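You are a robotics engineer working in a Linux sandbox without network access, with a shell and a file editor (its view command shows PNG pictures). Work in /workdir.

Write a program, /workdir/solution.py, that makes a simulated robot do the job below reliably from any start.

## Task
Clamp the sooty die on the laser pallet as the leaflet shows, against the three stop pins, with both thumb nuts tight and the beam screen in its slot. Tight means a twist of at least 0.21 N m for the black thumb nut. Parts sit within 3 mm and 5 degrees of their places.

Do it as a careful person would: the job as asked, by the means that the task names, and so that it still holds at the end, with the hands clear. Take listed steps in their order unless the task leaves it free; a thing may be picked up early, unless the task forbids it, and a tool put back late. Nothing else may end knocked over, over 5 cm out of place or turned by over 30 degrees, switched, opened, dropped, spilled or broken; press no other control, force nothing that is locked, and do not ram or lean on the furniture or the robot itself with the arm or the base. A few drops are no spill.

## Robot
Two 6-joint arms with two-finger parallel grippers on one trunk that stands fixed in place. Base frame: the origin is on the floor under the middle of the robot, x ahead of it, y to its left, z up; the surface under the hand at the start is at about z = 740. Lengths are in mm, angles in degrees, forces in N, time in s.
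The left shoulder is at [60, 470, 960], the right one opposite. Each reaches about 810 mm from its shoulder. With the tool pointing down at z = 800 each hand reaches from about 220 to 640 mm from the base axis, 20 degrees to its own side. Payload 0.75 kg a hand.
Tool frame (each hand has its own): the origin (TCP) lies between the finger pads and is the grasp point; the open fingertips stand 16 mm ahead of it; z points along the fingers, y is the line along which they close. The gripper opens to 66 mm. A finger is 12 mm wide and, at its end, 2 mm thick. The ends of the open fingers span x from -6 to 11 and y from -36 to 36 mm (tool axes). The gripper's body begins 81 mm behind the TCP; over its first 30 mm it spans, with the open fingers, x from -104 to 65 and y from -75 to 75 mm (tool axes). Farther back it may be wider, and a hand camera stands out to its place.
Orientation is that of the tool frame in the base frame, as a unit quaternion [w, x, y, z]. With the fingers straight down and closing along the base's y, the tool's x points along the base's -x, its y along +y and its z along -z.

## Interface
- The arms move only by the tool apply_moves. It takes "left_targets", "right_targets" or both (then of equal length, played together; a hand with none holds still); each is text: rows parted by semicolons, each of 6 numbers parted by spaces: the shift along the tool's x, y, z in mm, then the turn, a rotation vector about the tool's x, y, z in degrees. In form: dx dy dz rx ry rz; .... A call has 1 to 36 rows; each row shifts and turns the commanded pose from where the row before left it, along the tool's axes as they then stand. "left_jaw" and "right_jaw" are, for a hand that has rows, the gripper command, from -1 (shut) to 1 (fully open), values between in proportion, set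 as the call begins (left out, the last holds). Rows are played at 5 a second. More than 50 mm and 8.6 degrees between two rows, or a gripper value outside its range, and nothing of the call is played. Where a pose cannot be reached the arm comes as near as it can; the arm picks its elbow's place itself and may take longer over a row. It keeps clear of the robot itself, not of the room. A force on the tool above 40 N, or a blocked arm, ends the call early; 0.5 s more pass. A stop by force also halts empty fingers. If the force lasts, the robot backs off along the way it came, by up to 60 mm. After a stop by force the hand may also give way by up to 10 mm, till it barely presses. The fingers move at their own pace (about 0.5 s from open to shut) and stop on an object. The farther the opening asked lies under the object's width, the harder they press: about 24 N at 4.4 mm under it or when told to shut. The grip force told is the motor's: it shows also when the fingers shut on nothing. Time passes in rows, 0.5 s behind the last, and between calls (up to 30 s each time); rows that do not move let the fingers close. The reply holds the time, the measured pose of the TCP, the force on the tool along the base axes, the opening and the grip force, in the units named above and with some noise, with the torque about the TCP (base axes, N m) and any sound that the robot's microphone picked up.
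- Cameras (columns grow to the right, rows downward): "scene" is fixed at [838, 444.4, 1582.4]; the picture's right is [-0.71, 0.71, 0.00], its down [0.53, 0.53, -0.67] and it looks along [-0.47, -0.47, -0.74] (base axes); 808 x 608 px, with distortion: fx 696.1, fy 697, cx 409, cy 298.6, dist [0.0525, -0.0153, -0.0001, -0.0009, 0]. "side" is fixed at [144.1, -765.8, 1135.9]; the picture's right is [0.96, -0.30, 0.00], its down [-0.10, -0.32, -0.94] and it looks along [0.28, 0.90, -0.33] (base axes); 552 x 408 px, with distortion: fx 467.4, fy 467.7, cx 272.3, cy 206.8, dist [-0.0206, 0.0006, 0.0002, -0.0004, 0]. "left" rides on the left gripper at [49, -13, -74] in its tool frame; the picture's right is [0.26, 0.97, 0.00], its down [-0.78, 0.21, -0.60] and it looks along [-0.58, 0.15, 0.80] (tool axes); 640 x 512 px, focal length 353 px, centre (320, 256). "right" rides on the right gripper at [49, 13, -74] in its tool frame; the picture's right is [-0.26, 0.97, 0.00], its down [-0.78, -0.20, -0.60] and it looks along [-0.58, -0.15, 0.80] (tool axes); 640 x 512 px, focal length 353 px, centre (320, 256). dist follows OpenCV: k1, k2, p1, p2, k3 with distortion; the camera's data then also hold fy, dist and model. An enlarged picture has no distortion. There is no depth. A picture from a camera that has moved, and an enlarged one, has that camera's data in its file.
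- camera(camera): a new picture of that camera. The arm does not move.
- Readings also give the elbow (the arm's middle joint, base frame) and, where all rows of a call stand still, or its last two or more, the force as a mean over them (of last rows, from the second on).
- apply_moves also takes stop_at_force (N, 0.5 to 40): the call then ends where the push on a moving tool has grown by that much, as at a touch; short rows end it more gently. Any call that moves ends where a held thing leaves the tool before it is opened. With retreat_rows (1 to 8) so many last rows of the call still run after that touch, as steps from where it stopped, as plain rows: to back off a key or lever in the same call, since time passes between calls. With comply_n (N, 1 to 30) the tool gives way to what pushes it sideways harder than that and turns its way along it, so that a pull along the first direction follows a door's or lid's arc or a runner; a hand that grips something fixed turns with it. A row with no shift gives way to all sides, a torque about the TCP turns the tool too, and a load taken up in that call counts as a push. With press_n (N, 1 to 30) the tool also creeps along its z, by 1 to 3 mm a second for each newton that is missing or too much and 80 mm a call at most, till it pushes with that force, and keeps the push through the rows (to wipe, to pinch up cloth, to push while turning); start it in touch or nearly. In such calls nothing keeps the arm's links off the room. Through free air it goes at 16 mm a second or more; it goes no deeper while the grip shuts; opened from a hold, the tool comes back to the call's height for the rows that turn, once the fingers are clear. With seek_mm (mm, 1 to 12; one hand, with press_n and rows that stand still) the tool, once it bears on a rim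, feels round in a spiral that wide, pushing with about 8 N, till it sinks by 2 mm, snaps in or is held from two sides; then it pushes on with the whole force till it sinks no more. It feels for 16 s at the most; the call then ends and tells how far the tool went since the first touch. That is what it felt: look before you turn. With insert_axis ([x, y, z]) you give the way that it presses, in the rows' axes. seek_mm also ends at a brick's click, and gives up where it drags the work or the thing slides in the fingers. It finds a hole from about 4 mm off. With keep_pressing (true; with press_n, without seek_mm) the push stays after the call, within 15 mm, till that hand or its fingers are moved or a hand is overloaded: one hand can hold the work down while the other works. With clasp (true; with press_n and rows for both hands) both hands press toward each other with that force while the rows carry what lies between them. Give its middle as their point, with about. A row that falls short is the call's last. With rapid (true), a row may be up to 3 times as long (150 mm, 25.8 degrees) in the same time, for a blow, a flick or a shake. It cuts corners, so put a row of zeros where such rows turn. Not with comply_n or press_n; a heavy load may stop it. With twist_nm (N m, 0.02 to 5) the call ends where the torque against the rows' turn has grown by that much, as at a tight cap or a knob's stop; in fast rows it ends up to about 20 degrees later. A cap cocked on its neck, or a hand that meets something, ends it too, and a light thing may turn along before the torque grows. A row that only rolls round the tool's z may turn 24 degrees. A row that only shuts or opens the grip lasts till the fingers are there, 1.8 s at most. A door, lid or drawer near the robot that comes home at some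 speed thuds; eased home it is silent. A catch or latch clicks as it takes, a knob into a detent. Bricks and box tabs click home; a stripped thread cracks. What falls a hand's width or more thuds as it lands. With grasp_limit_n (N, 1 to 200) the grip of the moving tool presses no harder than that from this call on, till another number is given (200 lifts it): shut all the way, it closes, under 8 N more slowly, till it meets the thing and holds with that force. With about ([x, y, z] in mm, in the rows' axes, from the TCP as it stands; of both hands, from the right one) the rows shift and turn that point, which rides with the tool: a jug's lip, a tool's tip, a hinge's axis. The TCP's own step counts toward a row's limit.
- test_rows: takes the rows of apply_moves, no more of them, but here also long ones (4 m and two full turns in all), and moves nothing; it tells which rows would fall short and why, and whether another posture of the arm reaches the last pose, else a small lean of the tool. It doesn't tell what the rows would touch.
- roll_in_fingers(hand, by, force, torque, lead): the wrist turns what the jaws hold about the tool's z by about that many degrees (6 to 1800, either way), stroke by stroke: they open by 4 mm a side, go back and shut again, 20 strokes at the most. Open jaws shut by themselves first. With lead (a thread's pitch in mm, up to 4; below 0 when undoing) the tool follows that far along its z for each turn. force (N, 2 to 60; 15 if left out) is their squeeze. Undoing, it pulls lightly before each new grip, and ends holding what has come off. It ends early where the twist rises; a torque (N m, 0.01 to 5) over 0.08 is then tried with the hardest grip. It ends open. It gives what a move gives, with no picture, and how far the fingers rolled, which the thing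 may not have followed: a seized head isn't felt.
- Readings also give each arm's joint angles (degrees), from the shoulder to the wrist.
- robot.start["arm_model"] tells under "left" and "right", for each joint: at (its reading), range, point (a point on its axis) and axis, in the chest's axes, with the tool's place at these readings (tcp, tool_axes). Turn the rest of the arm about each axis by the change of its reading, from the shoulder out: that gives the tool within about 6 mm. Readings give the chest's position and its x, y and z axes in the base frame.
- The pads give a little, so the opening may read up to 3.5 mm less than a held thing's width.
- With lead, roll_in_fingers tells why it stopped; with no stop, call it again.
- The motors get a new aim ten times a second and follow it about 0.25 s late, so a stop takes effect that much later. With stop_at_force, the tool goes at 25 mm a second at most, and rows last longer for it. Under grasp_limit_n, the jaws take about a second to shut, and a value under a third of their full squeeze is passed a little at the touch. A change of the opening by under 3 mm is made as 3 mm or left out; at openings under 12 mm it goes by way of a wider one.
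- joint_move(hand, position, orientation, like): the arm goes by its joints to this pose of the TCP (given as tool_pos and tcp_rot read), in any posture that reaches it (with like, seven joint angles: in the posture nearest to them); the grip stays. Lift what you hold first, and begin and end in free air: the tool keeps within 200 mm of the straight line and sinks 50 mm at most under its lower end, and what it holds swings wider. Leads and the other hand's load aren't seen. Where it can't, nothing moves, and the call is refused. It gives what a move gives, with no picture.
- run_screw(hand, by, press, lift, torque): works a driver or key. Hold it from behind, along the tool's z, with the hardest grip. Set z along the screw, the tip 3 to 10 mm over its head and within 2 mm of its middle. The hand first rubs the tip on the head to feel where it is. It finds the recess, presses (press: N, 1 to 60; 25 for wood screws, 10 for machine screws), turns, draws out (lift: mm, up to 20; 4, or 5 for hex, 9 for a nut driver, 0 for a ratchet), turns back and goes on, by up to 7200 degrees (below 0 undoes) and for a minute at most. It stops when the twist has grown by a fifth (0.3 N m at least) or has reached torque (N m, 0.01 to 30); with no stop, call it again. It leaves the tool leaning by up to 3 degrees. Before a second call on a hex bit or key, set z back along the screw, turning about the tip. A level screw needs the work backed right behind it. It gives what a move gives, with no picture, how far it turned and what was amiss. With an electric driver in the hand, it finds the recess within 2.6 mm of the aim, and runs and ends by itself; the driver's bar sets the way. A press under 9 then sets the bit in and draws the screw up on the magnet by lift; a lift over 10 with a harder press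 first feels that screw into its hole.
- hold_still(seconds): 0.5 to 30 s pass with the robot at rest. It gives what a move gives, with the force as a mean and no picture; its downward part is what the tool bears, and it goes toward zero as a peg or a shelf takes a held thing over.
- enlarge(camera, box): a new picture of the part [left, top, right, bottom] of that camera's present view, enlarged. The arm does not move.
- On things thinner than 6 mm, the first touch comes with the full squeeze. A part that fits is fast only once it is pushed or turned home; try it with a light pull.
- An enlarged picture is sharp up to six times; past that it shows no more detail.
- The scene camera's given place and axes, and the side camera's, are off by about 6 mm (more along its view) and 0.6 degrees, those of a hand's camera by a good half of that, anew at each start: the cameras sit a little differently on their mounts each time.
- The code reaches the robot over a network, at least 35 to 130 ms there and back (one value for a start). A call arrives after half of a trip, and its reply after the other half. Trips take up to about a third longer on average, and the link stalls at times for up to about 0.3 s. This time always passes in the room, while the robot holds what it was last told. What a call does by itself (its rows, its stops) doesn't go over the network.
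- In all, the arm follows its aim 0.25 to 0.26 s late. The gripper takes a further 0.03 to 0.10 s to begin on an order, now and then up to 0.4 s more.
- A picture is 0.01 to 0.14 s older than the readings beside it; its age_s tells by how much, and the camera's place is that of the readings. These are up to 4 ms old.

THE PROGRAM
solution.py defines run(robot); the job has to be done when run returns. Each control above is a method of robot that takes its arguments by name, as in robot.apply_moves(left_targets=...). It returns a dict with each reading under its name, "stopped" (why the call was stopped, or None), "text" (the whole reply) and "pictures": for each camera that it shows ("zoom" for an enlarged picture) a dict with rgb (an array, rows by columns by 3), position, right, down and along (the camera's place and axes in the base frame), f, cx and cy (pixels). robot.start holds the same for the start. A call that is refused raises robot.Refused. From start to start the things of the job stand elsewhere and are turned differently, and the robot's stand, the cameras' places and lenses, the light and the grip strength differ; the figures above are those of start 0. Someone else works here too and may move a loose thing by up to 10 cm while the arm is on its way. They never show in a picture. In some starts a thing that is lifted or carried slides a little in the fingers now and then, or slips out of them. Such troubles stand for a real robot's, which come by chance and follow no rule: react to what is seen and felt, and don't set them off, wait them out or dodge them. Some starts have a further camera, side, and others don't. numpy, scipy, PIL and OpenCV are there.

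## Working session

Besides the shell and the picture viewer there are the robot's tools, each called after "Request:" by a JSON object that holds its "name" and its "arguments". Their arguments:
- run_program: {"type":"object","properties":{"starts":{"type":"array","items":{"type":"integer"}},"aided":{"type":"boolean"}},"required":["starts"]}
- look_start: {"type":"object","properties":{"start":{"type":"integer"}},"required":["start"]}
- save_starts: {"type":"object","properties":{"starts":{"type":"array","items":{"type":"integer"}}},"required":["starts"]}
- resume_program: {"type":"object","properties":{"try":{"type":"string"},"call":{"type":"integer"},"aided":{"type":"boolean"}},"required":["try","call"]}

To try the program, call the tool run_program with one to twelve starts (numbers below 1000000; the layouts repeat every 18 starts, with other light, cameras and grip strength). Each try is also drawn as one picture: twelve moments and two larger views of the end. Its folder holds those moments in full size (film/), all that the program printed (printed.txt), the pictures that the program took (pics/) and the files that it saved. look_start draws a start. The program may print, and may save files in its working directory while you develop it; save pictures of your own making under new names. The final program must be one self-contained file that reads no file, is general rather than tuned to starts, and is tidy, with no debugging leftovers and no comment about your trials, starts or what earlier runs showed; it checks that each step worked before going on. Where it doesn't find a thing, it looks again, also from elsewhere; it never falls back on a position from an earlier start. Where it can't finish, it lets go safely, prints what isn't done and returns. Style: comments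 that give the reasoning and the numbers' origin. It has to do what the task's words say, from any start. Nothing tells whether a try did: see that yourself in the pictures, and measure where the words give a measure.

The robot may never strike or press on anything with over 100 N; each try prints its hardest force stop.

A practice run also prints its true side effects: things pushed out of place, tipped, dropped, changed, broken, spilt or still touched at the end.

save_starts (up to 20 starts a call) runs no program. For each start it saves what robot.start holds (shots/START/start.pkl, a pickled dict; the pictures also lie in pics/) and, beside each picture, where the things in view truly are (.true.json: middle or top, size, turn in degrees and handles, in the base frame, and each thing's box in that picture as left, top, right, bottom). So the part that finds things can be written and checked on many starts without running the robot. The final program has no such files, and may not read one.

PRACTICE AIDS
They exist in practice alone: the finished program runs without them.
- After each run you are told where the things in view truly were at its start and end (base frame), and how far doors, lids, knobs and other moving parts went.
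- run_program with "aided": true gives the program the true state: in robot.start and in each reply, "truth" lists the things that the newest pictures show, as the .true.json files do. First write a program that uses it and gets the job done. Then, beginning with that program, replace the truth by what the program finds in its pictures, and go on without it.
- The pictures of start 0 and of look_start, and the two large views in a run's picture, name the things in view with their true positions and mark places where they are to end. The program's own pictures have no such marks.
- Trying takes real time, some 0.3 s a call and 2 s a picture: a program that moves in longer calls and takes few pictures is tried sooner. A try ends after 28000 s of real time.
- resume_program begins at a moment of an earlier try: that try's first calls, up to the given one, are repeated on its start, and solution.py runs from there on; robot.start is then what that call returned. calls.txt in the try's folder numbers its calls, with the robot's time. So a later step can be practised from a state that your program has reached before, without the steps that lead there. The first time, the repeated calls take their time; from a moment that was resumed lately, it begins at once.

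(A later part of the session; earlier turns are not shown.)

View /workdir/pics/m.png

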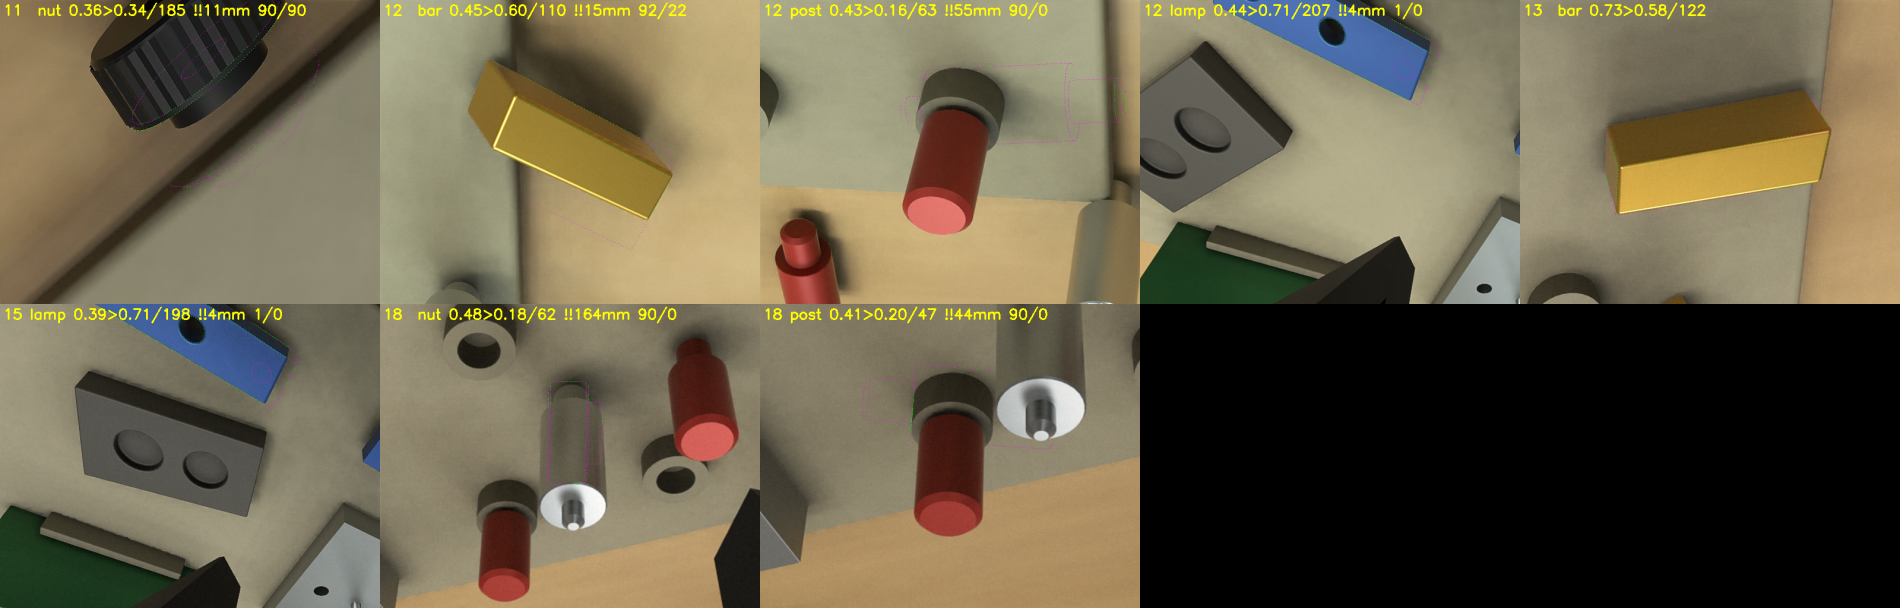

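```bash
cd /workdir; ls; wc -l src/*.py; cat mk.sh; cat src/00_head.py src/01_note.py src/10_geom.py src/20_view.py
```

```text
all_truth.txt
cal.pkl
cal2.pkl
dv.py
dv2.py
exp
ld.py
mk.sh
mont.py
pics
plot.py
runs
shots
solution.py
src
start0
t1.py
t10.py
t11.py
t12.py
t13.py
t14.py
t15.py
t16.py
t17.py
t18.py
t19.py
t2.py
t20.py
t21.py
t22.py
t23.py
t24.py
t25.py
t3.py
t4.py
t5.py
t6.py
t7.py
t8.py
t9.py
views.pkl
    9 src/00_head.py
   17 src/01_note.py
  235 src/10_geom.py
  290 src/20_view.py
  135 src/25_kit.py
  117 src/30_chain.py
  104 src/35_site.py
  172 src/40_arm.py
  126 src/45_hand.py
   85 src/50_find.py
 1290 total
#!/bin/bash
cat src/*.py $1 > solution.py
import copy
import functools
import itertools

import cv2
import numpy as np
from scipy.spatial import ConvexHull
from scipy.spatial.transform import Rotation

import time as _time
np.set_printoptions(precision=2, suppress=True, linewidth=200)
_T0 = _time.time()
cv2.setNumThreads(1)
def note(*a):
    with open('notes.txt', 'a') as f:
        print('%5.0f %4.0f' % (_time.time() - _T0, _time.process_time()), *[('%.2f' % x if isinstance(x, (float, np.floating)) else x) for x in a], file=f)
def snap(name, view, items, others=()):
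    im = view.rgb[:, :, ::-1].copy()
    for sh, T in items:
        pts, n = visible_edges(view, sh, T, others)
        if len(pts):
            px = view.project(pts); o, _ = edge_peaks(view, px, n, 3)
            for u, g in zip(px, np.abs(o).min(1) < 1):
                cv2.circle(im, tuple(np.rint(u).astype(int).tolist()), 1, (0, 255, 0) if g else (255, 0, 255), -1)
    snap.n = getattr(snap, 'n', 0) + 1
    cv2.imwrite('s%03d_%s.jpg' % (snap.n, name.replace(' ', '_')), im); note('snap', snap.n, name)
# ---------------------------------------------------------------------------
# Poses. Lengths are in mm, angles in degrees; a pose is a 4 x 4 matrix.
# ---------------------------------------------------------------------------

DEG = np.pi / 180
UP = np.array([0.0, 0.0, 1.0])


def rot_x(a):
    c, s = np.cos(a * DEG), np.sin(a * DEG)
    return np.array([[1, 0, 0], [0, c, -s], [0, s, c]])


def rot_y(a):
    c, s = np.cos(a * DEG), np.sin(a * DEG)
    return np.array([[c, 0, s], [0, 1, 0], [-s, 0, c]])


def rot_z(a):
    c, s = np.cos(a * DEG), np.sin(a * DEG)
    return np.array([[c, -s, 0], [s, c, 0], [0, 0, 1]])


def rot_vec(v):
    return cv2.Rodrigues(np.asarray(v, float) * DEG)[0]


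def vec_rot(R):
    return Rotation.from_matrix(R).as_rotvec() / DEG


def pose(R=None, p=(0, 0, 0)):
    T = np.eye(4)
    if R is not None:
        T[:3, :3] = R
    T[:3, 3] = p
    return T


def shift(x=0.0, y=0.0, z=0.0):
    return pose(None, (x, y, z))


def inv(T):
    return pose(T[:3, :3].T, -T[:3, :3].T @ T[:3, 3])


def apply(T, points):
    """The points moved by the pose T; with a stack of poses, by each of them."""
    if T.ndim > 2:
        return points @ np.swapaxes(T[..., :3, :3], -1, -2) + T[..., None, :3, 3]
    return np.asarray(points, float) @ T[:3, :3].T + T[:3, 3]


def step_between(A, B):
    """The shift and the rotation vector, in A's axes, that lead from A to B."""
    d = inv(A) @ B
    return np.r_[d[:3, 3], vec_rot(d[:3, :3])]


def stepped(A, step):
    return A @ pose(rot_vec(step[3:]), step[:3])


def turned_about(R, point):
    return pose(R, point - R @ point)


def norm(v):
    return np.sqrt(np.einsum("...i,...i", v, v, dtype=float))


def unit(v):
    return np.asarray(v, float) / np.maximum(norm(v), 1e-9)[..., None]


def angle_between(a, b):
    return np.arccos(np.clip(unit(a) @ unit(b), -1, 1)) / DEG


def pointing_down(azimuth, tilt=0.0, roll=0.0):
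    """A tool that leans out towards azimuth by tilt; at roll 0 its camera looks that way too."""
    return rot_z(azimuth) @ rot_y(-tilt) @ rot_z(roll) @ rot_y(180)


def heading(v):
    return np.arctan2(v[1], v[0]) / DEG


def wrap(a, period=360):
    return (a + period / 2) % period - period / 2


def shortest_turn(a, b):
    """The least rotation that takes the direction a to the direction b."""
    axis = np.cross(a, b)
    if norm(axis) < 1e-8:
        axis = np.cross(a, (0.6, 0.48, 0.64))
    return rot_vec(unit(axis) * angle_between(a, b))


# ---------------------------------------------------------------------------
# Shapes: convex solids, which hide things and can be hit, and the edges that
# a camera can see on them.
# ---------------------------------------------------------------------------

class Solid:
    """A convex body, kept as the planes n.x <= d and a ball round it."""

    def __init__(self, corners):
        corners = np.asarray(corners, float)
        planes = np.unique(ConvexHull(corners).equations.round(5), axis=0)
        self.n, self.d = planes[:, :3], -planes[:, 3]
        self.corners = corners
        self.middle = (corners.min(0) + corners.max(0)) / 2
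        self.radius = norm(corners - self.middle).max()

    def distance(self, points):
        """Signed distance; near corners it errs on the small, safe side."""
        return (points @ self.n.T - self.d).max(-1)

    def skin(self, spacing):
        """The corners, and points about that far apart all over the faces."""
        points = []
        for triangle in self.corners[ConvexHull(self.corners).simplices]:
            n = int(2 * norm(triangle - np.roll(triangle, 1, 0)).max() / spacing) + 1
            points.append(np.array([(i, j, n - i - j) for i in range(n + 1) for j in range(n + 1 - i)]) @ triangle / n)
        points = np.vstack(points)
        return np.vstack([self.corners, points[np.unique(np.rint(points / spacing), axis=0, return_index=True)[1]]])

    def hides(self, points, eye, grow):
        """Which points lie in or behind the body, grown by so many mm, as seen from eye."""
        ray, to_middle = points - eye, self.middle - eye
        reach = self.radius + 2 * max(grow, 0)
        hidden = ray @ to_middle > norm(ray) * np.sqrt(max(to_middle @ to_middle - reach ** 2, 0))
        hidden |= to_middle @ to_middle < reach ** 2
        if hidden.any():
            rate = self.n @ ray[hidden].T
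            rate[rate == 0] = 1e-9
            t = (self.d + grow - self.n @ eye)[:, None] / rate
            hidden[hidden] = np.where(rate < 0, t, 0).max(0, initial=0) < np.where(rate > 0, t, 1).min(0, initial=1)
        return hidden


def box_corners(low, high):
    return np.array(list(itertools.product(*zip(low, high))), float)


class Shape:
    def __init__(self, pitch=1.0):
        self.pitch = pitch      # spacing of the edge points
        self.solids = []
        self.walls = []         # round walls, whose outline depends on the view
        self.edges = np.zeros((0, 4, 3))   # point, tangent, normals of both faces

    def _add(self, *columns):
        self.edges = np.vstack([self.edges, np.stack(np.broadcast_arrays(*columns), 1)])

    def line(self, a, b, face_a=UP, face_b=UP):
        a, b = np.array(a, float), np.array(b, float)
        n = max(int(norm(b - a) / self.pitch), 2)
        u = np.linspace(0, 1, n + 2)[1:-1, None]
        self._add(a + u * (b - a), unit(b - a), np.array(face_a, float), np.array(face_b, float))
        return self

    def circle(self, centre, radius, face_a=(0, 1), face_b=(0, 1)):
        """The faces' normals are given as (outward, upward)."""
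        a = np.linspace(0, 2 * np.pi, max(int(7 * radius / min(self.pitch, 1)), 16), endpoint=False)
        out = np.c_[np.cos(a), np.sin(a), 0 * a]
        self._add(centre + radius * out, np.cross(UP, out),
                  face_a[0] * out + face_a[1] * UP, face_b[0] * out + face_b[1] * UP)
        return self

    def rectangle(self, low, high, z):
        c = [(low[0], low[1], z), (high[0], low[1], z), (high[0], high[1], z), (low[0], high[1], z)]
        for i in range(4):
            self.line(c[i - 1], c[i])
        return self

    def block(self, low, high):
        self.solids.append(Solid(box_corners(low, high)))
        return self

    def box(self, low, high, rounding=0.0):
        """A box and its twelve edges. A rounded edge is seen 0.3 of its radius inside."""
        ends, axes = np.array([low, high], float), np.eye(3)
        for k in range(3):
            i, j = (k + 1) % 3, (k + 2) % 3
            for u, v in itertools.product((0, 1), repeat=2):
                a, b = ends.copy()
                a[i] = b[i] = ends[u, i] - (2 * u - 1) * 0.3 * rounding
                a[j] = b[j] = ends[v, j] - (2 * v - 1) * 0.3 * rounding
                self.line(a, b, axes[i] * (2 * u - 1), axes[j] * (2 * v - 1))
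        return self.block(ends[0] + 0.3 * rounding, ends[1] - 0.3 * rounding)

    def lathe(self, profile, at=(0, 0, 0)):
        """A convex body of revolution; profile is its (radius, z) from the foot up."""
        profile, at = np.array(profile, float), np.array(at, float)
        slope = unit(np.diff(profile, axis=0))
        faces = [(0, -1)] + [(dz, -dr) for dr, dz in slope] + [(0, 1)]
        for k, (r, z) in enumerate(profile):
            self.circle(at + z * UP, r, faces[k], faces[k + 1])
        for (r0, z0), (r1, z1) in zip(profile, profile[1:]):
            if r0 == r1:
                self.walls.append((at, r0, z0, z1))
        a = np.linspace(0, 2 * np.pi, 16, endpoint=False)
        self.solids.append(Solid(np.vstack([at + np.c_[r * np.cos(a), r * np.sin(a), 0 * a + z]
                                            for r, z in profile])))
        return self

    def hides(self, points, eye, grow):
        hidden = np.zeros(len(points), bool)
        for solid in self.solids:
            hidden |= solid.hides(points, eye, grow)
        return hidden

    def distance(self, points):
        return np.min([solid.distance(points) for solid in self.solids], axis=0)

    def outline(self, eye):
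        """The edge points that are seen from eye, and their tangents, in the shape's frame."""
        sight = unit(eye - self.edges[:, 0])
        facing = np.maximum(*np.einsum("ni,nfi->fn", sight, self.edges[:, 2:]))
        points, tangents = [self.edges[facing > 0.05, 0]], [self.edges[facing > 0.05, 1]]
        for at, r, z0, z1 in self.walls:
            off = (eye - at)[:2]
            if norm(off) > 1.5 * r:
                z = np.linspace(z0, z1, int((z1 - z0) / min(self.pitch, 1)) + 3)[1:-1]
                for side in (-1, 1):
                    a = np.arctan2(off[1], off[0]) + side * np.arccos(r / norm(off))
                    points.append(at + np.c_[0 * z + r * np.cos(a), 0 * z + r * np.sin(a), z])
                    tangents.append(np.tile(UP, (len(z), 1)))
        points, tangents = np.vstack(points), np.vstack(tangents)
        seen = ~self.hides(points, eye, -0.12)
        return points[seen], tangents[seen]
# ---------------------------------------------------------------------------
# Pictures, and the fit of a shape's edges to them.
# ---------------------------------------------------------------------------

class View:
    """A picture without distortion, the camera's pose, and the fingers in front of it."""

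    def __init__(self, picture, camera=None):
        rgb = np.asarray(picture["rgb"], np.uint8)
        self.f, self.centre = float(picture["f"]), np.array([picture["cx"], picture["cy"]], float)
        if picture.get("dist") is not None:
            K = np.array([[self.f, 0, self.centre[0]], [0, self.f, self.centre[1]], [0, 0, 1]])
            lens = K.copy()
            lens[1, 1] = picture.get("fy", self.f)
            rgb = cv2.undistort(rgb, lens, np.asarray(picture["dist"], float), None, K)
        self.rgb = rgb
        self.size = np.array(rgb.shape[1::-1])
        self.smooth = cv2.GaussianBlur(rgb.astype(np.float32), (0, 0), 0.7)
        axes = np.array([picture["right"], picture["down"], picture["along"]], float).T
        self.stated = pose(Rotation.from_matrix(axes).as_matrix(), picture["position"])
        self.camera = self.stated if camera is None else camera
        self.fingers = []       # (shape, pose in the camera's frame)
        self._edges = {}

    def project(self, points):
        p = apply(inv(self.camera), points)
        return p[..., :2] / np.maximum(p[..., 2:], 1e-3) * self.f + self.centre - PIXEL_MIDDLE

    def rays(self, pixels):
        p = (np.asarray(pixels, float) + PIXEL_MIDDLE - self.centre) / self.f
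        return np.concatenate([p, np.ones(p.shape[:-1] + (1,))], -1) @ self.camera[:3, :3].T

    def on_level(self, pixels, z):
        rays, eye = self.rays(pixels), self.camera[:3, 3]
        return eye + rays * ((z - eye[2]) / np.minimum(rays[..., 2:], -1e-3))

    def inside(self, pixels, margin=2):
        return ((pixels >= margin) & (pixels < self.size - 1 - margin)).all(-1)

    def sees(self, points, others=(), grow=1.0):
        """Which points are in the picture, hidden neither by the fingers nor by the others."""
        points = np.atleast_2d(points)
        seen = self.inside(self.project(points), 3)
        covers = [(s, self.camera @ T, 1.0) for s, T in self.fingers] + [(s, T, grow) for s, T in others]
        for shape, T, extra in covers:
            if seen.any():
                back = inv(T)
                seen[seen] = ~shape.hides(apply(back, points[seen]), apply(back, self.camera[:3, 3]), extra)
        return seen

    def scale(self, point):
        """Pixels to the millimetre at a world point."""
        return self.f / max(apply(inv(self.camera), point)[2], 1)

    def cover(self, things):
        """A mask of the pixels in which these (shape, world pose) lie."""
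        mask = np.zeros(self.rgb.shape[:2], np.uint8)
        for shape, T in things:
            for solid in shape.solids:
                corners = apply(T, solid.corners)
                if apply(inv(self.camera), corners)[:, 2].max() > 0:
                    pixels = np.clip(self.project(corners), -2e4, 2e4).astype(np.int32)
                    cv2.fillConvexPoly(mask, cv2.convexHull(pixels), 1)
        return mask > 0

    def clear(self):
        """The pixels that the fingers leave free."""
        return ~self.cover([(shape, self.camera @ T) for shape, T in self.fingers])

    def without(self, things):
        """The same picture, with the pixels of these things left out of searches."""
        view = copy.copy(self)
        view.clear, view._edges = self.clear & ~self.cover(things), {}
        return view

    def hsv(self):
        return cv2.cvtColor(self.smooth / 255, cv2.COLOR_RGB2HSV)

    def edges(self, blur):
        """For each of WAYS directions, how clearly each pixel lies on an edge across it: 0 to 1."""
        if blur not in self._edges:
            soft = cv2.GaussianBlur(self.smooth, (0, 0), blur)
            gx, gy = (cv2.Sobel(soft, cv2.CV_32F, i, 1 - i, scale=blur * 2.5 / 8) for i in (1, 0))
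            xx, xy, yy = (cv2.transform(g, np.full((1, 3), 1 / 3)) for g in (gx * gx, gx * gy, gy * gy))
            total = xx + yy + 1e-6
            strength = 255 * total / (total + 12.0 ** 2) * self.clear      # a step of 12 grey levels counts half
            strength[[0, -1]] = strength[:, [0, -1]] = 0
            cos, sin = (xx - yy) / (2 * total), xy / total
            self._edges[blur] = np.array([
                (np.square(np.square(cv2.addWeighted(cos, np.cos(2 * a), sin, np.sin(2 * a), 0.5))) * strength)
                .astype(np.uint8) for a in np.arange(WAYS) * np.pi / WAYS])
        return self._edges[blur]

    def index(self, points, shifts=None):
        """Where in the flattened picture the points fall, or the points moved by each of the shifts."""
        p = apply(inv(self.camera), points).astype(np.float32)
        x, y, z = p[..., 0], p[..., 1], p[..., 2]
        if shifts is not None:
            s = (shifts @ self.camera[:3, :3]).astype(np.float32)
            x, y, z = x + s[:, :1], y + s[:, 1:2], z + s[:, 2:]
        scale = np.float32(self.f) / np.maximum(z, 1)
        column, row = (np.clip(v * scale + np.float32(c), 0, n - 1).astype(np.int32)
                       for v, c, n in zip((x, y), self.centre, self.size))
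        return row * np.int32(self.size[0]) + column

    def colours(self, pixels):
        pixels = np.asarray(pixels, np.float32)
        flat = pixels.reshape(len(pixels), -1, 2)
        found = cv2.remap(self.smooth, flat, None, cv2.INTER_LINEAR, borderMode=cv2.BORDER_REPLICATE)
        return found.reshape(pixels.shape[:-1] + (3,))


PIXEL_MIDDLE = 0.5      # cx and cy count from the picture's corner, arrays from a pixel's middle
WAYS = 16
FAINT_EDGE = 2.0        # grey levels a pixel; the cameras' grain stays under it


def visible_edges(view, shape, T, others=(), spacing=3.0):
    """Edge points of the shape at T, about spacing pixels apart, and their normals in the picture.

    With others=None, points count even where they are hidden or outside the picture.
    """
    points, tangents = shape.outline(apply(inv(T), view.camera[:3, 3]))
    points, tangents = apply(T, points), tangents @ T[:3, :3].T
    pixels = view.project(points)
    along = view.project(points + 0.05 * tangents) - pixels
    stretch = norm(along) / 0.05 * min(shape.pitch, 1.5)
    keep = np.diff(np.floor(np.r_[0, np.cumsum(np.minimum(stretch / spacing, 1))])) > 0
    if keep.any() and others is not None:
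        keep[keep] = view.sees(points[keep], others)
    return points[keep], unit(along[keep])[:, ::-1] * (1, -1)


def pixel_jacobian(view, points, pivot):
    """Pixels per mm and per degree of a small motion about the pivot pose, along its axes."""
    p = apply(inv(view.camera), points)
    lens = np.zeros((len(p), 2, 3))
    lens[:, 0, 0] = lens[:, 1, 1] = view.f / p[:, 2]
    lens[:, :, 2] = -view.f * p[:, :2] / p[:, 2:] ** 2
    axes = pivot[:3, :3].T
    motion = np.concatenate([np.broadcast_to(axes, (len(p), 3, 3)),
                             np.cross(axes, (points - pivot[:3, 3])[:, None]) * DEG], 1)
    return lens @ view.camera[:3, :3].T @ motion.transpose(0, 2, 1)


def edge_peaks(view, pixels, normals, reach):
    """Along each normal: the offsets of the colour steps found there, and their steepness."""
    s = np.arange(-reach - 2, reach + 3, dtype=float)
    tangents = normals[:, ::-1] * (-1, 1)
    grid = (pixels[:, None, None] + s[None, :, None, None] * normals[:, None, None]
            + np.array([-1.3, 0, 1.3])[None, None, :, None] * tangents[:, None, None])
    profile = view.colours(grid).mean(2)
    steep = norm(profile[:, 2:] - profile[:, :-2]) / (2 * np.sqrt(3))
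    a, b, c = steep[:, :-2], steep[:, 1:-1], steep[:, 2:]
    peak = (b > a) & (b >= c) & (b > FAINT_EDGE)
    offsets = s[2:-2] + 0.5 * (a - c) / np.minimum(a - 2 * b + c, -1e-6)
    return np.where(peak, offsets, 1e3), np.where(peak, b, 0)


class Fit:
    """The result of a fit: the pose, the share of edge points that lie on edges, their number."""

    def __init__(self, T, share=0.0, count=0, spread=None):
        self.pose, self.share, self.count = T, share, count
        self.spread = np.eye(6) * 1e4 if spread is None else spread
        self.merit = share * count ** 0.5


def fit_edges(views, shape, T, doubt, others=(), pivot=None, reaches=(8, 4, 2), anchor=None):
    """Move the shape from T until its edges lie on the pictures' edges.

    doubt is the standard deviation of the pose anchor (T if left out), along and about the
    axes of the pose pivot (the anchor itself if left out); it holds what the pictures leave open.
    """
    anchor = T if anchor is None else anchor
    pivot = anchor if pivot is None else pivot
    prior = np.diag(np.asarray(doubt, float) ** -2.0)
    to_anchor = inv(pivot) @ anchor
    result = Fit(T)
    for reach in reaches:
        frame = T @ inv(to_anchor)
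        away = step_between(pivot, frame)
        rows, offsets, weights = [], [], []
        for view in views:
            points, normals = visible_edges(view, shape, T, others)
            if len(points):
                o, steep = edge_peaks(view, view.project(points), normals, int(reach) + 1)
                rows.append(np.einsum("ni,nij->nj", normals, pixel_jacobian(view, points, frame)))
                offsets.append(o)
                weights.append(steep / (steep + 3 * FAINT_EDGE))
        if sum(map(len, rows)) < 8:
            return Fit(T)
        J, offsets, weights = np.vstack(rows), np.vstack(offsets), np.vstack(weights)
        x = np.zeros(6)
        for width in np.geomspace(reach * 0.7, max(reach * 0.25, 0.6), 7):
            # Each point is drawn to the steps near it, softly at first and then only to the nearest.
            miss = offsets - (J @ x)[:, None]
            pull = weights * np.exp(-0.5 * np.minimum((miss / width) ** 2, 60))
            total = pull.sum(1)
            aim = (pull * miss).sum(1) / np.maximum(total, 1e-9)
            # Neighbouring points err together: about eight of them count as one.
            w = total / (total + 0.15) / (8 * max(width, 0.5) ** 2)
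            information = J.T @ (J * w[:, None]) + prior
            x += np.linalg.solve(information, J.T @ (w * aim) - prior @ (away + x))
        T = stepped(frame, x) @ to_anchor
        on_edge = np.abs(offsets - (J @ x)[:, None]).min(1) < 1.0
        result = Fit(T, on_edge.mean(), int(on_edge.sum()), np.linalg.inv(information))
    return result


def edge_score(view, index, normals, blur):
    """How well each row of pixels lies on edges across the normals: 0 to 1."""
    way = np.rint(np.arctan2(normals[:, 1], normals[:, 0]) / np.pi * WAYS).astype(np.int32) % WAYS
    return view.edges(blur).take(index + way * np.int32(view.size.prod())).sum(-1) / (255 * len(normals))


def search_edges(view, shape, T, doubt, others=(), pivot=None, tries=4):
    """Poses within the doubt of T that match the picture best, by a narrowing random search."""
    pivot = T if pivot is None else pivot
    points, normals = visible_edges(view, shape, T, others, spacing=5.0)
    if len(points) < 8:
        return [T]
    pick = np.linspace(0, len(points) - 1, min(len(points), 200)).astype(int)
    points, normals = points[pick], normals[pick]
    local = apply(inv(pivot), points)
    doubt = np.asarray(doubt, float)
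    J = pixel_jacobian(view, points, pivot) * doubt
    gram = np.einsum("nij,nik->jk", J, J) / len(J)
    gains, modes = np.linalg.eigh(gram)
    gains = np.sqrt(np.maximum(gains, 1e-9))      # pixels moved by one deviation of each mode
    rng = np.random.default_rng(0)
    seeds, blur = np.zeros((1, 6)), float(np.clip(np.ceil(gains[-1] / 7), 1, 8))
    spread, number = np.ones(6) * 1.2, 4000
    while True:
        z = seeds[np.arange(number) % len(seeds)] + rng.normal(size=(number, 6)) * spread
        z[:len(seeds)] = seeds
        x = z @ modes.T * doubt
        turns = Rotation.from_rotvec(x[:, 3:] * DEG).as_matrix()
        moved = apply(pivot, local @ turns.transpose(0, 2, 1) + x[:, None, :3])
        score = edge_score(view, view.index(moved), normals, blur) - 0.004 * (z * z).sum(1)
        best = []
        rest = np.argsort(-score)[:400]
        while len(rest) and len(best) < 12:
            best.append(rest[0])
            rest = rest[norm((z[rest] - z[rest[0]]) * gains) > 1.5 * blur]
        seeds = z[best]
        if blur == 1 and number < 4000:
            return [stepped(pivot, x[k]) @ inv(pivot) @ T for k in best[:tries]]
        spread, number = np.minimum(1.2 * blur / gains, 0.7), 1800
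        blur = max(float(np.floor(blur * 0.65)), 1.0)


def locate(views, shape, T, doubt, others=(), pivot=None, tries=3):
    """Search round T in the first view, then fit in all of them; the best fit wins."""
    fits = [fit_edges(views, shape, start, doubt, others, pivot, (5, 3, 2), T)
            for start in [T] + search_edges(views[0], shape, T, doubt, others, pivot, tries)]
    return max(fits, key=lambda fit: fit.merit)


def grid(xs, ys, zs=(0,)):
    return np.array(list(itertools.product(xs, ys, zs)), float)


def scan(view, shape, turns, places, blur, count=60):
    """The edge score of the shape for each of the turns (rows) at each of the places (columns)."""
    scores = np.zeros((len(turns), len(places)))
    # Within a cell of 80 mm the camera sees about the same outline.
    cells = np.unique(np.floor((places - places.min(0))[:, :2] / 80), axis=0, return_inverse=True)[1].ravel()
    for cell in np.unique(cells):
        here = places[cells == cell]
        middle = here.mean(0)
        for k, R in enumerate(turns):
            points, normals = visible_edges(view, shape, pose(R, middle), None, 2.0)
            if len(points):
                pick = np.linspace(0, len(points) - 1, count).astype(int)
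                scores[k, cells == cell] = edge_score(view, view.index(points[pick], here - middle), normals[pick], blur)
    return scores


def best_poses(scores, turns, places, apart, number):
    """The best of a scan, each at least so far from the better ones, as (score, pose)."""
    best, turn = scores.max(0), scores.argmax(0)
    found = []
    while len(found) < number and best.max() > 0:
        k = best.argmax()
        found.append((best[k], pose(turns[turn[k]], places[k])))
        best[norm((places - places[k])[:, :2]) < apart] = 0
    return found
```

```bash
cd /workdir; cat src/25_kit.py src/30_chain.py src/35_site.py
```

```text
# ---------------------------------------------------------------------------
# The kit. The world's origin is the middle of the pallet's top; x points away
# from the robot, y to its left. Sizes are measured in the hand cameras' pictures.
# ---------------------------------------------------------------------------

BOARD_TOP, TABLE_TOP = -20.0, -32.0
STUDS = [np.array([0.0, y, 63.4]) for y in (70, -70)]      # their tips
RIBS = np.array([(-114.0, -95, -12), (-114, -228, -12)])     # the straps are kept on these
RINGS = [(38, 173), (38, 229), (38, 285), (-28, 191), (-28, 257)]


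def pallet_shape():
    shape = Shape(1.5).box((-62.5, -120, BOARD_TOP), (62.5, 120, 0))
    for hole in ((32.3, 24), (32.3, -24), (0, 50.3), (0, 100), (0, -100)):
        shape.circle(np.r_[hole, 0], 5.2)
    for y in (24, -24):
        shape.rectangle((-22.45, y - 6.55), (22.45, y + 6.55), 0)
    shape.rectangle((48.8, -60.4), (55.2, 60.4), 0)
    for stud in STUDS:
        shape.lathe([(4, 0), (4, stud[2] - 1), (3, stud[2])], stud * (1, 1, 0))
    return shape


def fixture_shape():
    """The pallet and the board under it."""
    shape = pallet_shape()
    shape.rectangle((-159, -319.5), (74.5, 319.5), BOARD_TOP - 0.5)
    shape.block((-159, -319.5, TABLE_TOP), (74.5, 319.5, BOARD_TOP - 0.5))
    for ring in RINGS:
        shape.lathe([(9.95, BOARD_TOP), (9.95, -10)], np.r_[ring, 0]).circle(np.r_[ring, -10], 5.75)
    for x in (38.4, 51.6):      # the rails that hold the beam screen
        shape.box((x, -268.4, BOARD_TOP), (x + 6, -188.4, -4.6))
    for x, y, z in RIBS:
        shape.block((x - 11, y - 20, BOARD_TOP), (x + 11, y + 20, z - 0.3))
    return shape


def finger_shape(side):
    """One finger in the tool's frame, with the gripper shut: a wedge and the knuckle behind it."""
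    sections = [(16, -1, 8.9, -0.1, 1.9), (-14, -11.4, 19.3, 2.8, 15), (-40, -21, 33, 5, 28), (-72, -21, 28, 7, 29)]
    shape = Shape()
    for pair in zip(sections, sections[1:]):
        shape.solids.append(Solid([(x, side * y, z) for z, x0, x1, y0, y1 in pair
                                   for x in (x0, x1) for y in (y0, y1)]))
    return shape


def fingertip_outline(opening):
    """The three edges of each fingertip that the hand's camera sees against the background."""
    shape, facing = Shape(0.7), unit((1, 0, -1))
    for side in (1, -1):
        for a, b in [((-1, -0.13, 16), (8.9, -0.13, 16)), ((-1, -0.13, 16), (-7.95, 1.8, -4)),
                     ((8.9, 1.9, 16), (12.9, 10.6, -4))]:
            shape.line(*[(x, side * (opening / 2 + y), z) for x, y, z in (a, b)], facing, facing)
    return shape


PALLET, FIXTURE = pallet_shape(), fixture_shape()
FINGERS = {side: finger_shape(side) for side in (1, -1)}


class Kind:
    """A kind of part. Its frame lies in its middle, z up as it is fitted, x along its length.

    colour is its ranges of hue (degrees), saturation and value; rests are the ways it can stand
    or lie, the usual one first; turns are those that leave it the same, if it isn't round.
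    """

    def __init__(self, name, shape, colour, rests, turns=None):
        self.name, self.shape, self.colour, self.rests = name, shape, colour, rests
        self.round = turns is None
        self.turns = np.array([pose(R) for R in turns or [rot_z(a) for a in range(0, 360, 10)]])
        self.corners = np.vstack([solid.corners for solid in shape.solids])
        self.half = self.corners.max(0)
        self.skin = np.vstack([solid.skin(15) for solid in shape.solids])

    def foot(self, R):
        """How far its middle is over its lowest point, turned by R."""
        return -(self.corners @ R[2]).min()

    def nearest_alike(self, T, to):
        """The pose that looks the same as T and is turned least from the pose to."""
        if self.round:
            return pose(shortest_turn(to[:3, 2], T[:3, 2]) @ to[:3, :3], T[:3, 3])
        return max(T @ self.turns, key=lambda A: np.trace(A[:3, :3].T @ to[:3, :3]))

    def difference(self, A, B):
        """How far apart two poses of it are, in mm and in degrees."""
        step = step_between(A, self.nearest_alike(B, A))
        return norm(step[:3]), norm(step[3:])

    def headings(self, rest, step):
        """The rest turned about the vertical in steps of about so many degrees, none twice."""
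        alike = lambda yaw: self.difference(pose(rest), pose(rot_z(yaw) @ rest))[1] < 1
        period = 0 if alike(90) else 180 if alike(180) else 360
        return [rot_z(a) @ rest for a in np.linspace(0, period, int(period / step) + 1, endpoint=False)]


def turned_shape(height, *profiles):
    shape = Shape(0.5)
    for profile in profiles:
        shape.lathe(profile, (0, 0, -height / 2))
    return shape


def box_shape(half, rounding, holes=()):
    shape = Shape(0.8).box(-np.array(half), half, rounding)
    for x, radius, face in holes:
        shape.circle(np.array([x, 0, face * half[2]]), radius, (0, face), (0, face))
    return shape


SHANK = [(3.6, 0), (5, 1.4), (5, 12)]
HALF_TURNS = [np.eye(3), rot_z(180), rot_x(180), rot_y(180)]
STUD_HOLE = -2.3        # where along a strap; the hole for the post's peg is 30 farther

AS_FITTED, ON_SIDE, ON_END, UPSIDE_DOWN = np.eye(3), rot_x(90), rot_y(90), rot_x(180)
LEANING = rot_y(24)     # a bar with one end on the board and the other on the table

PIN = Kind("stop pin", turned_shape(38, SHANK, [(8, 12), (8, 36.5), (6.5, 38)]),
           ((-22, 22), (0.42, 1), (0.08, 1)), (AS_FITTED, ON_SIDE, UPSIDE_DOWN))
POST = Kind("heel post", turned_shape(53, SHANK, [(9, 12), (9, 45.6), (8.6, 46)], [(3, 46), (3, 51.4), (1.4, 53)]),
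            ((-180, 180), (0, 0.6), (0, 1)), (AS_FITTED, ON_SIDE))      # a mirror: any pale colour
NUT = Kind("thumb nut", turned_shape(15, [(8.85, 0), (8.85, 4)], [(14, 4), (14.6, 4.6), (14.6, 14.4), (14, 15)])
           .circle(7.5 * UP, 4.3).circle(-7.5 * UP, 4.3, (0, -1), (0, -1)),
           ((-180, 180), (0, 0.6), (0, 0.38)), (AS_FITTED, ON_SIDE, UPSIDE_DOWN))
BAR = Kind("rest bar", box_shape((22, 6, 10.5), 0.4),
           ((26, 62), (0.55, 1), (0.12, 1)), (AS_FITTED, ON_SIDE, LEANING, ON_END), HALF_TURNS)
DIE = Kind("die", box_shape((42, 24, 9), 0.6, [(16, 11.45, 1), (-16, 11.45, 1)]),
           ((-180, 180), (0, 0.3), (0, 0.46)), (AS_FITTED, UPSIDE_DOWN, ON_SIDE, ON_END), HALF_TURNS[:2])
STRAP = Kind("strap clamp", box_shape((39, 12, 6), 0.4, [(STUD_HOLE + dx, r, face) for face in (1, -1)
                                                        for dx, r in ((0, 5), (30, 4.1))]),
             ((-165, -115), (0.3, 1), (0.05, 1)), (AS_FITTED, ON_SIDE), HALF_TURNS[::2])
SCREEN = Kind("beam screen", box_shape((60, 3, 35), 1.1),
              ((95, 165), (0.3, 1), (0.05, 1)), (AS_FITTED, ON_SIDE), HALF_TURNS)
# ---------------------------------------------------------------------------
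# An arm's joints: where the readings say the tool is, and where it truly is.
# ---------------------------------------------------------------------------

# Link lengths as robot.start["arm_model"] gives them: the upper arm is cranked.
UPPER_ARM = np.array([59.55, 0.0, 300.0])
FOREARM, HAND = 300.0, 199.7
CRANK = np.arctan2(UPPER_ARM[0], UPPER_ARM[2]) / DEG


class Chain:
    """The six moving joints of one arm, and a Kalman filter for what their readings leave out.

    The filter's state is: the joints' offsets (6), the arm's stand (6), the hand's seat (6),
    the bending of shoulder and elbow (2), and a rest that holds only near the last view (6).
    The task puts the joints' errors at 2 to 6 degrees in all; the stand is at first unknown.
    """

    DOUBT = np.r_[[2.0] * 6, 90, 90, 20, 0.7, 0.7, 8, [1.5] * 3, [0.4] * 3, 0.5, 0.5, [0.4] * 3, [0.1] * 3]
    NEAR = 30.0     # degrees of joint travel over which the rest fades

    def __init__(self, sign):
        self.sign = sign        # 1 for the right arm, -1 for the left, whose joints count mirrored
        self.shoulder = np.array([60.0, -470.0 * sign, 960.0])
        self.base = shift(-470, -40, -772)      # first guess: the pallet lies amid the hands' reach
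        self.state = np.zeros(len(self.DOUBT))
        self.spread = np.diag(self.DOUBT ** 2)
        self.seen_at = np.zeros(6)

    def links(self, q):
        """The elbow, the wrist and the tool's pose, in the base frame."""
        waist = rot_z(self.sign * q[0])
        forearm = waist @ rot_y(q[1] + q[2])
        R = forearm @ rot_z(self.sign * q[3]) @ rot_y(q[4]) @ rot_z(self.sign * q[5])
        elbow = self.shoulder + waist @ rot_y(q[1]) @ UPPER_ARM
        wrist = elbow + FOREARM * forearm[:, 2]
        return elbow, wrist, pose(R, wrist + HAND * R[:, 2])

    def forward(self, q):
        return self.links(q)[2]

    def inverse(self, T):
        """The joints, elbow up, for one pose or a stack of them; out of reach the elbow is straight."""
        w = T[..., :3, 3] - HAND * T[..., :3, 2] - self.shoulder
        upper = norm(UPPER_ARM)
        d = np.clip(norm(w), 60, upper + FOREARM - 0.01)
        waist = np.arctan2(w[..., 1], w[..., 0])
        lean = (np.arctan2(norm(w[..., :2]), w[..., 2])
                - np.arccos((upper ** 2 + d ** 2 - FOREARM ** 2) / (2 * upper * d)))
        bend = np.arccos((d ** 2 - upper ** 2 - FOREARM ** 2) / (2 * upper * FOREARM))
        forearm = Rotation.from_euler("ZY", np.stack([waist, lean + bend], -1)).as_matrix()
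        M = np.swapaxes(forearm, -1, -2) @ T[..., :3, :3]
        q = np.stack([self.sign * waist, lean, bend, self.sign * np.arctan2(M[..., 1, 2], M[..., 0, 2]),
                      np.arccos(np.clip(M[..., 2, 2], -1, 1)),
                      self.sign * np.arctan2(M[..., 2, 1], -M[..., 2, 0])], -1)
        return q / DEG + np.array([0, -CRANK, CRANK, 0, 0, 0])

    def bending(self, q):
        """How far out from the shoulder and from the elbow the hand's weight hangs, in forearms."""
        levers = np.zeros(np.shape(q))
        levers[..., 2] = np.sin((q[..., 1] + q[..., 2]) * DEG)
        levers[..., 1] = np.sin((q[..., 1] + CRANK) * DEG) + levers[..., 2]
        return levers

    def _fading(self, q):
        return np.exp(-norm(q - self.seen_at) / self.NEAR)

    def _offsets(self, q, state):
        return state[:6] + np.r_[0, state[18:20], 0, 0, 0] * self.bending(q)

    def stand(self, state=None):
        """The base frame's pose in the world, as this arm's shoulder gives it."""
        state = self.state if state is None else state
        return self.base @ shift(*state[6:9]) @ turned_about(rot_vec(state[9:12]), self.shoulder)

    def _model(self, q, state):
        return stepped(self.stand(state) @ self.forward(q + self._offsets(q, state)), state[12:18] + state[20:])

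    def true_pose(self, q):
        """The tool's pose in the world at these readings."""
        return self._model(q, self.state * np.r_[np.ones(20), np.full(6, self._fading(q))])

    def joints_for(self, T):
        """The readings at which the tool truly is at the world pose T, or at each of a stack."""
        q, rest = self.seen_at, 0
        for _ in range(3 if T.ndim == 2 else 1):
            hand = stepped(np.eye(4), self.state[12:18] + rest * self.state[20:])
            bent = self.inverse(inv(self.stand()) @ T @ inv(hand))
            q = bent - self._offsets(bent - self._offsets(bent, self.state), self.state)
            rest = self._fading(q)
        return q

    def _jacobian(self, q, state):
        T = self._model(q, state)
        return np.array([step_between(T, self._model(q, state + d)) * 100
                         for d in np.eye(len(state)) / 100]).T

    def move_on(self, q):
        """Carry the filter to the readings q. Gives the doubt of the tool's pose there."""
        keep = np.r_[np.ones(20), np.full(6, self._fading(q))]
        self.state = self.state * keep
        self.spread = self.spread * np.outer(keep, keep) + np.diag((1 - keep ** 2) * self.DOUBT ** 2)
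        self.seen_at = q
        J = self._jacobian(q, self.state)
        return np.sqrt(np.diag(J @ self.spread @ J.T))

    def learn(self, T, spread):
        """Take in that the tool was seen at T, with that covariance, where the filter now stands."""
        # The readings are rounded to 0.1 mm and about 0.05 degrees.
        spread = spread + np.diag([0.1] * 3 + [0.05] * 3) ** 2
        state = self.state
        for _ in range(3):
            J = self._jacobian(self.seen_at, state)
            gain = self.spread @ J.T @ np.linalg.inv(J @ self.spread @ J.T + spread)
            miss = step_between(self._model(self.seen_at, state), T)
            state = self.state + gain @ (miss + J @ (state - self.state))
        self.state, self.spread = state, self.spread - gain @ J @ self.spread
# ---------------------------------------------------------------------------
# What stands where, and how much room that leaves a hand.
# ---------------------------------------------------------------------------

def leaflet_shape():
    """The leaflet on its easel: 420 wide, leaning back by 30 degrees. Origin: amid its lower edge."""
    shape, front = Shape(3.0), unit((-0.87, 0, 0.5))
    sheet = [(1, -210, 2), (1, 210, 2), (152, 210, 264), (152, -210, 264)]
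    for k in range(4):
        shape.line(sheet[k - 1], sheet[k], front, front)
    shape.solids.append(Solid([(x, y, z) for x, z in ((0, 0), (153, 265), (195, 0)) for y in (-210, 210)]))
    return shape


LEAFLET = leaflet_shape()
# Till the leaflet is found, it is taken to stand anywhere from 25 mm behind the board on.
UNSEEN_LEAFLET = [(LEAFLET, shift(100, y, TABLE_TOP)) for y in (-200, 200)]
# Other work (clothes) lies on the table past the board's right end.
CLUTTER = Shape().block((30, -650, TABLE_TOP), (450, -400, 110))
# The robot's own platform, in its base frame.
PLATFORM = Shape().block((-200, -640, 700), (190, 640, 835))
# The gripper behind the fingers, in the tool's frame: rail, body and wrist, and the two cameras.
GRIPPER = (Shape().block((-15, -76, -98), (28, 76, -72)).block((-35, -40, -240), (30, 40, -72))
           .block((25, -35, -125), (65, 35, -72)).block((-112, -27, -138), (-35, 27, -98)))
GRIPPER_SKIN = np.vstack([solid.skin(18) for solid in GRIPPER.solids])
FINGER_SKIN = np.vstack([solid.skin(spacing) for solid, spacing in zip(FINGERS[1].solids, (5, 8, 10))])
FINGER_SKIN[FINGER_SKIN[:, 2] > 15.9, 2] = 17.5     # the tips touch 1.5 mm sooner than they show


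def finger_points(opening):
    return np.vstack([(FINGER_SKIN + (0, opening / 2, 0)) * (1, side, 1) for side in (1, -1)])


class Heights:
    """The height of the highest thing over each square millimetre, also widened by each of MARGINS.

    A hand that is over this map is free of everything, and so is its way straight up.
    """

    MARGINS = (1, 3, 5, 9, 20)
    CORNER, CELLS = np.array([-450, -650]), np.array([900, 1350])

    def __init__(self, things):
        z = np.full(self.CELLS, TABLE_TOP, np.float32)
        for shape, T in things:
            for solid in shape.solids:
                self._add(z, solid, T)
        self.maps = {0: z}
        for last, margin in zip((0,) + self.MARGINS, self.MARGINS):
            kind = cv2.MORPH_ELLIPSE if margin < 10 else cv2.MORPH_RECT
            self.maps[margin] = cv2.dilate(self.maps[last], cv2.getStructuringElement(kind, (2 * (margin - last) + 1,) * 2))

    def _cells(self, points):
        return np.clip(np.rint(points[..., :2] - self.CORNER).astype(int), 0, self.CELLS - 1)

    def _add(self, z, solid, T):
        cells = self._cells(apply(T, solid.corners))
        (i0, j0), (i1, j1) = cells.min(0), cells.max(0) + 1
        x, y = np.ogrid[i0:i1, j0:j1]
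        top, bottom = np.inf, -np.inf
        for n, d in zip(solid.n @ T[:3, :3].T, solid.d):
            room = d + n @ T[:3, 3] + 0.5 * norm(n[:2]) - n[0] * (x + self.CORNER[0]) - n[1] * (y + self.CORNER[1])
            if n[2] > -1e-6:
                top = np.minimum(top, room / max(n[2], 1e-6))
            else:
                bottom = np.maximum(bottom, room / n[2])
        z[i0:i1, j0:j1] = np.maximum(z[i0:i1, j0:j1], np.where(top >= bottom, top, TABLE_TOP))

    def level(self, points, margin=0):
        cells = self._cells(np.asarray(points, float))
        return self.maps[margin][cells[..., 0], cells[..., 1]]

    def gap(self, points, margin):
        """How high the lowest of each set of points is over all that lies within margin of it."""
        return (points[..., 2] - self.level(points, margin)).min(-1)


class Part:
    def __init__(self, kind, T):
        self.kind, self.pose = kind, T
        self.holder = None      # the hand that has it
        self.seat = None        # the seat that it was seen in


class Site:
    def __init__(self):
        self.parts, self.hands = [], []
        self.leaflet = UNSEEN_LEAFLET

    def loose(self, without=None):
        """The parts as (shape, pose)."""
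        return [(part.kind.shape, part.holder.tool @ part.holder.hold if part.holder else part.pose)
                for part in self.parts if part is not without]

    def covers(self, hand, without=None):
        """What may hide something from this hand's camera, apart from pallet and board."""
        return self.loose(without) + [thing for other in self.hands if other is not hand for thing in other.body()]

    def heights(self, hand, without=None):
        """All that this hand can run into."""
        left, right = (apply(h.stand(), h.shoulder) for h in self.hands)
        base = pose(rot_z(heading(left - right) - 90), (left + right) / 2) @ shift(-60, 0, -960)
        return Heights(self.covers(hand, without) + self.leaflet
                       + [(FIXTURE, np.eye(4)), (CLUTTER, np.eye(4)), (PLATFORM, base)])
```

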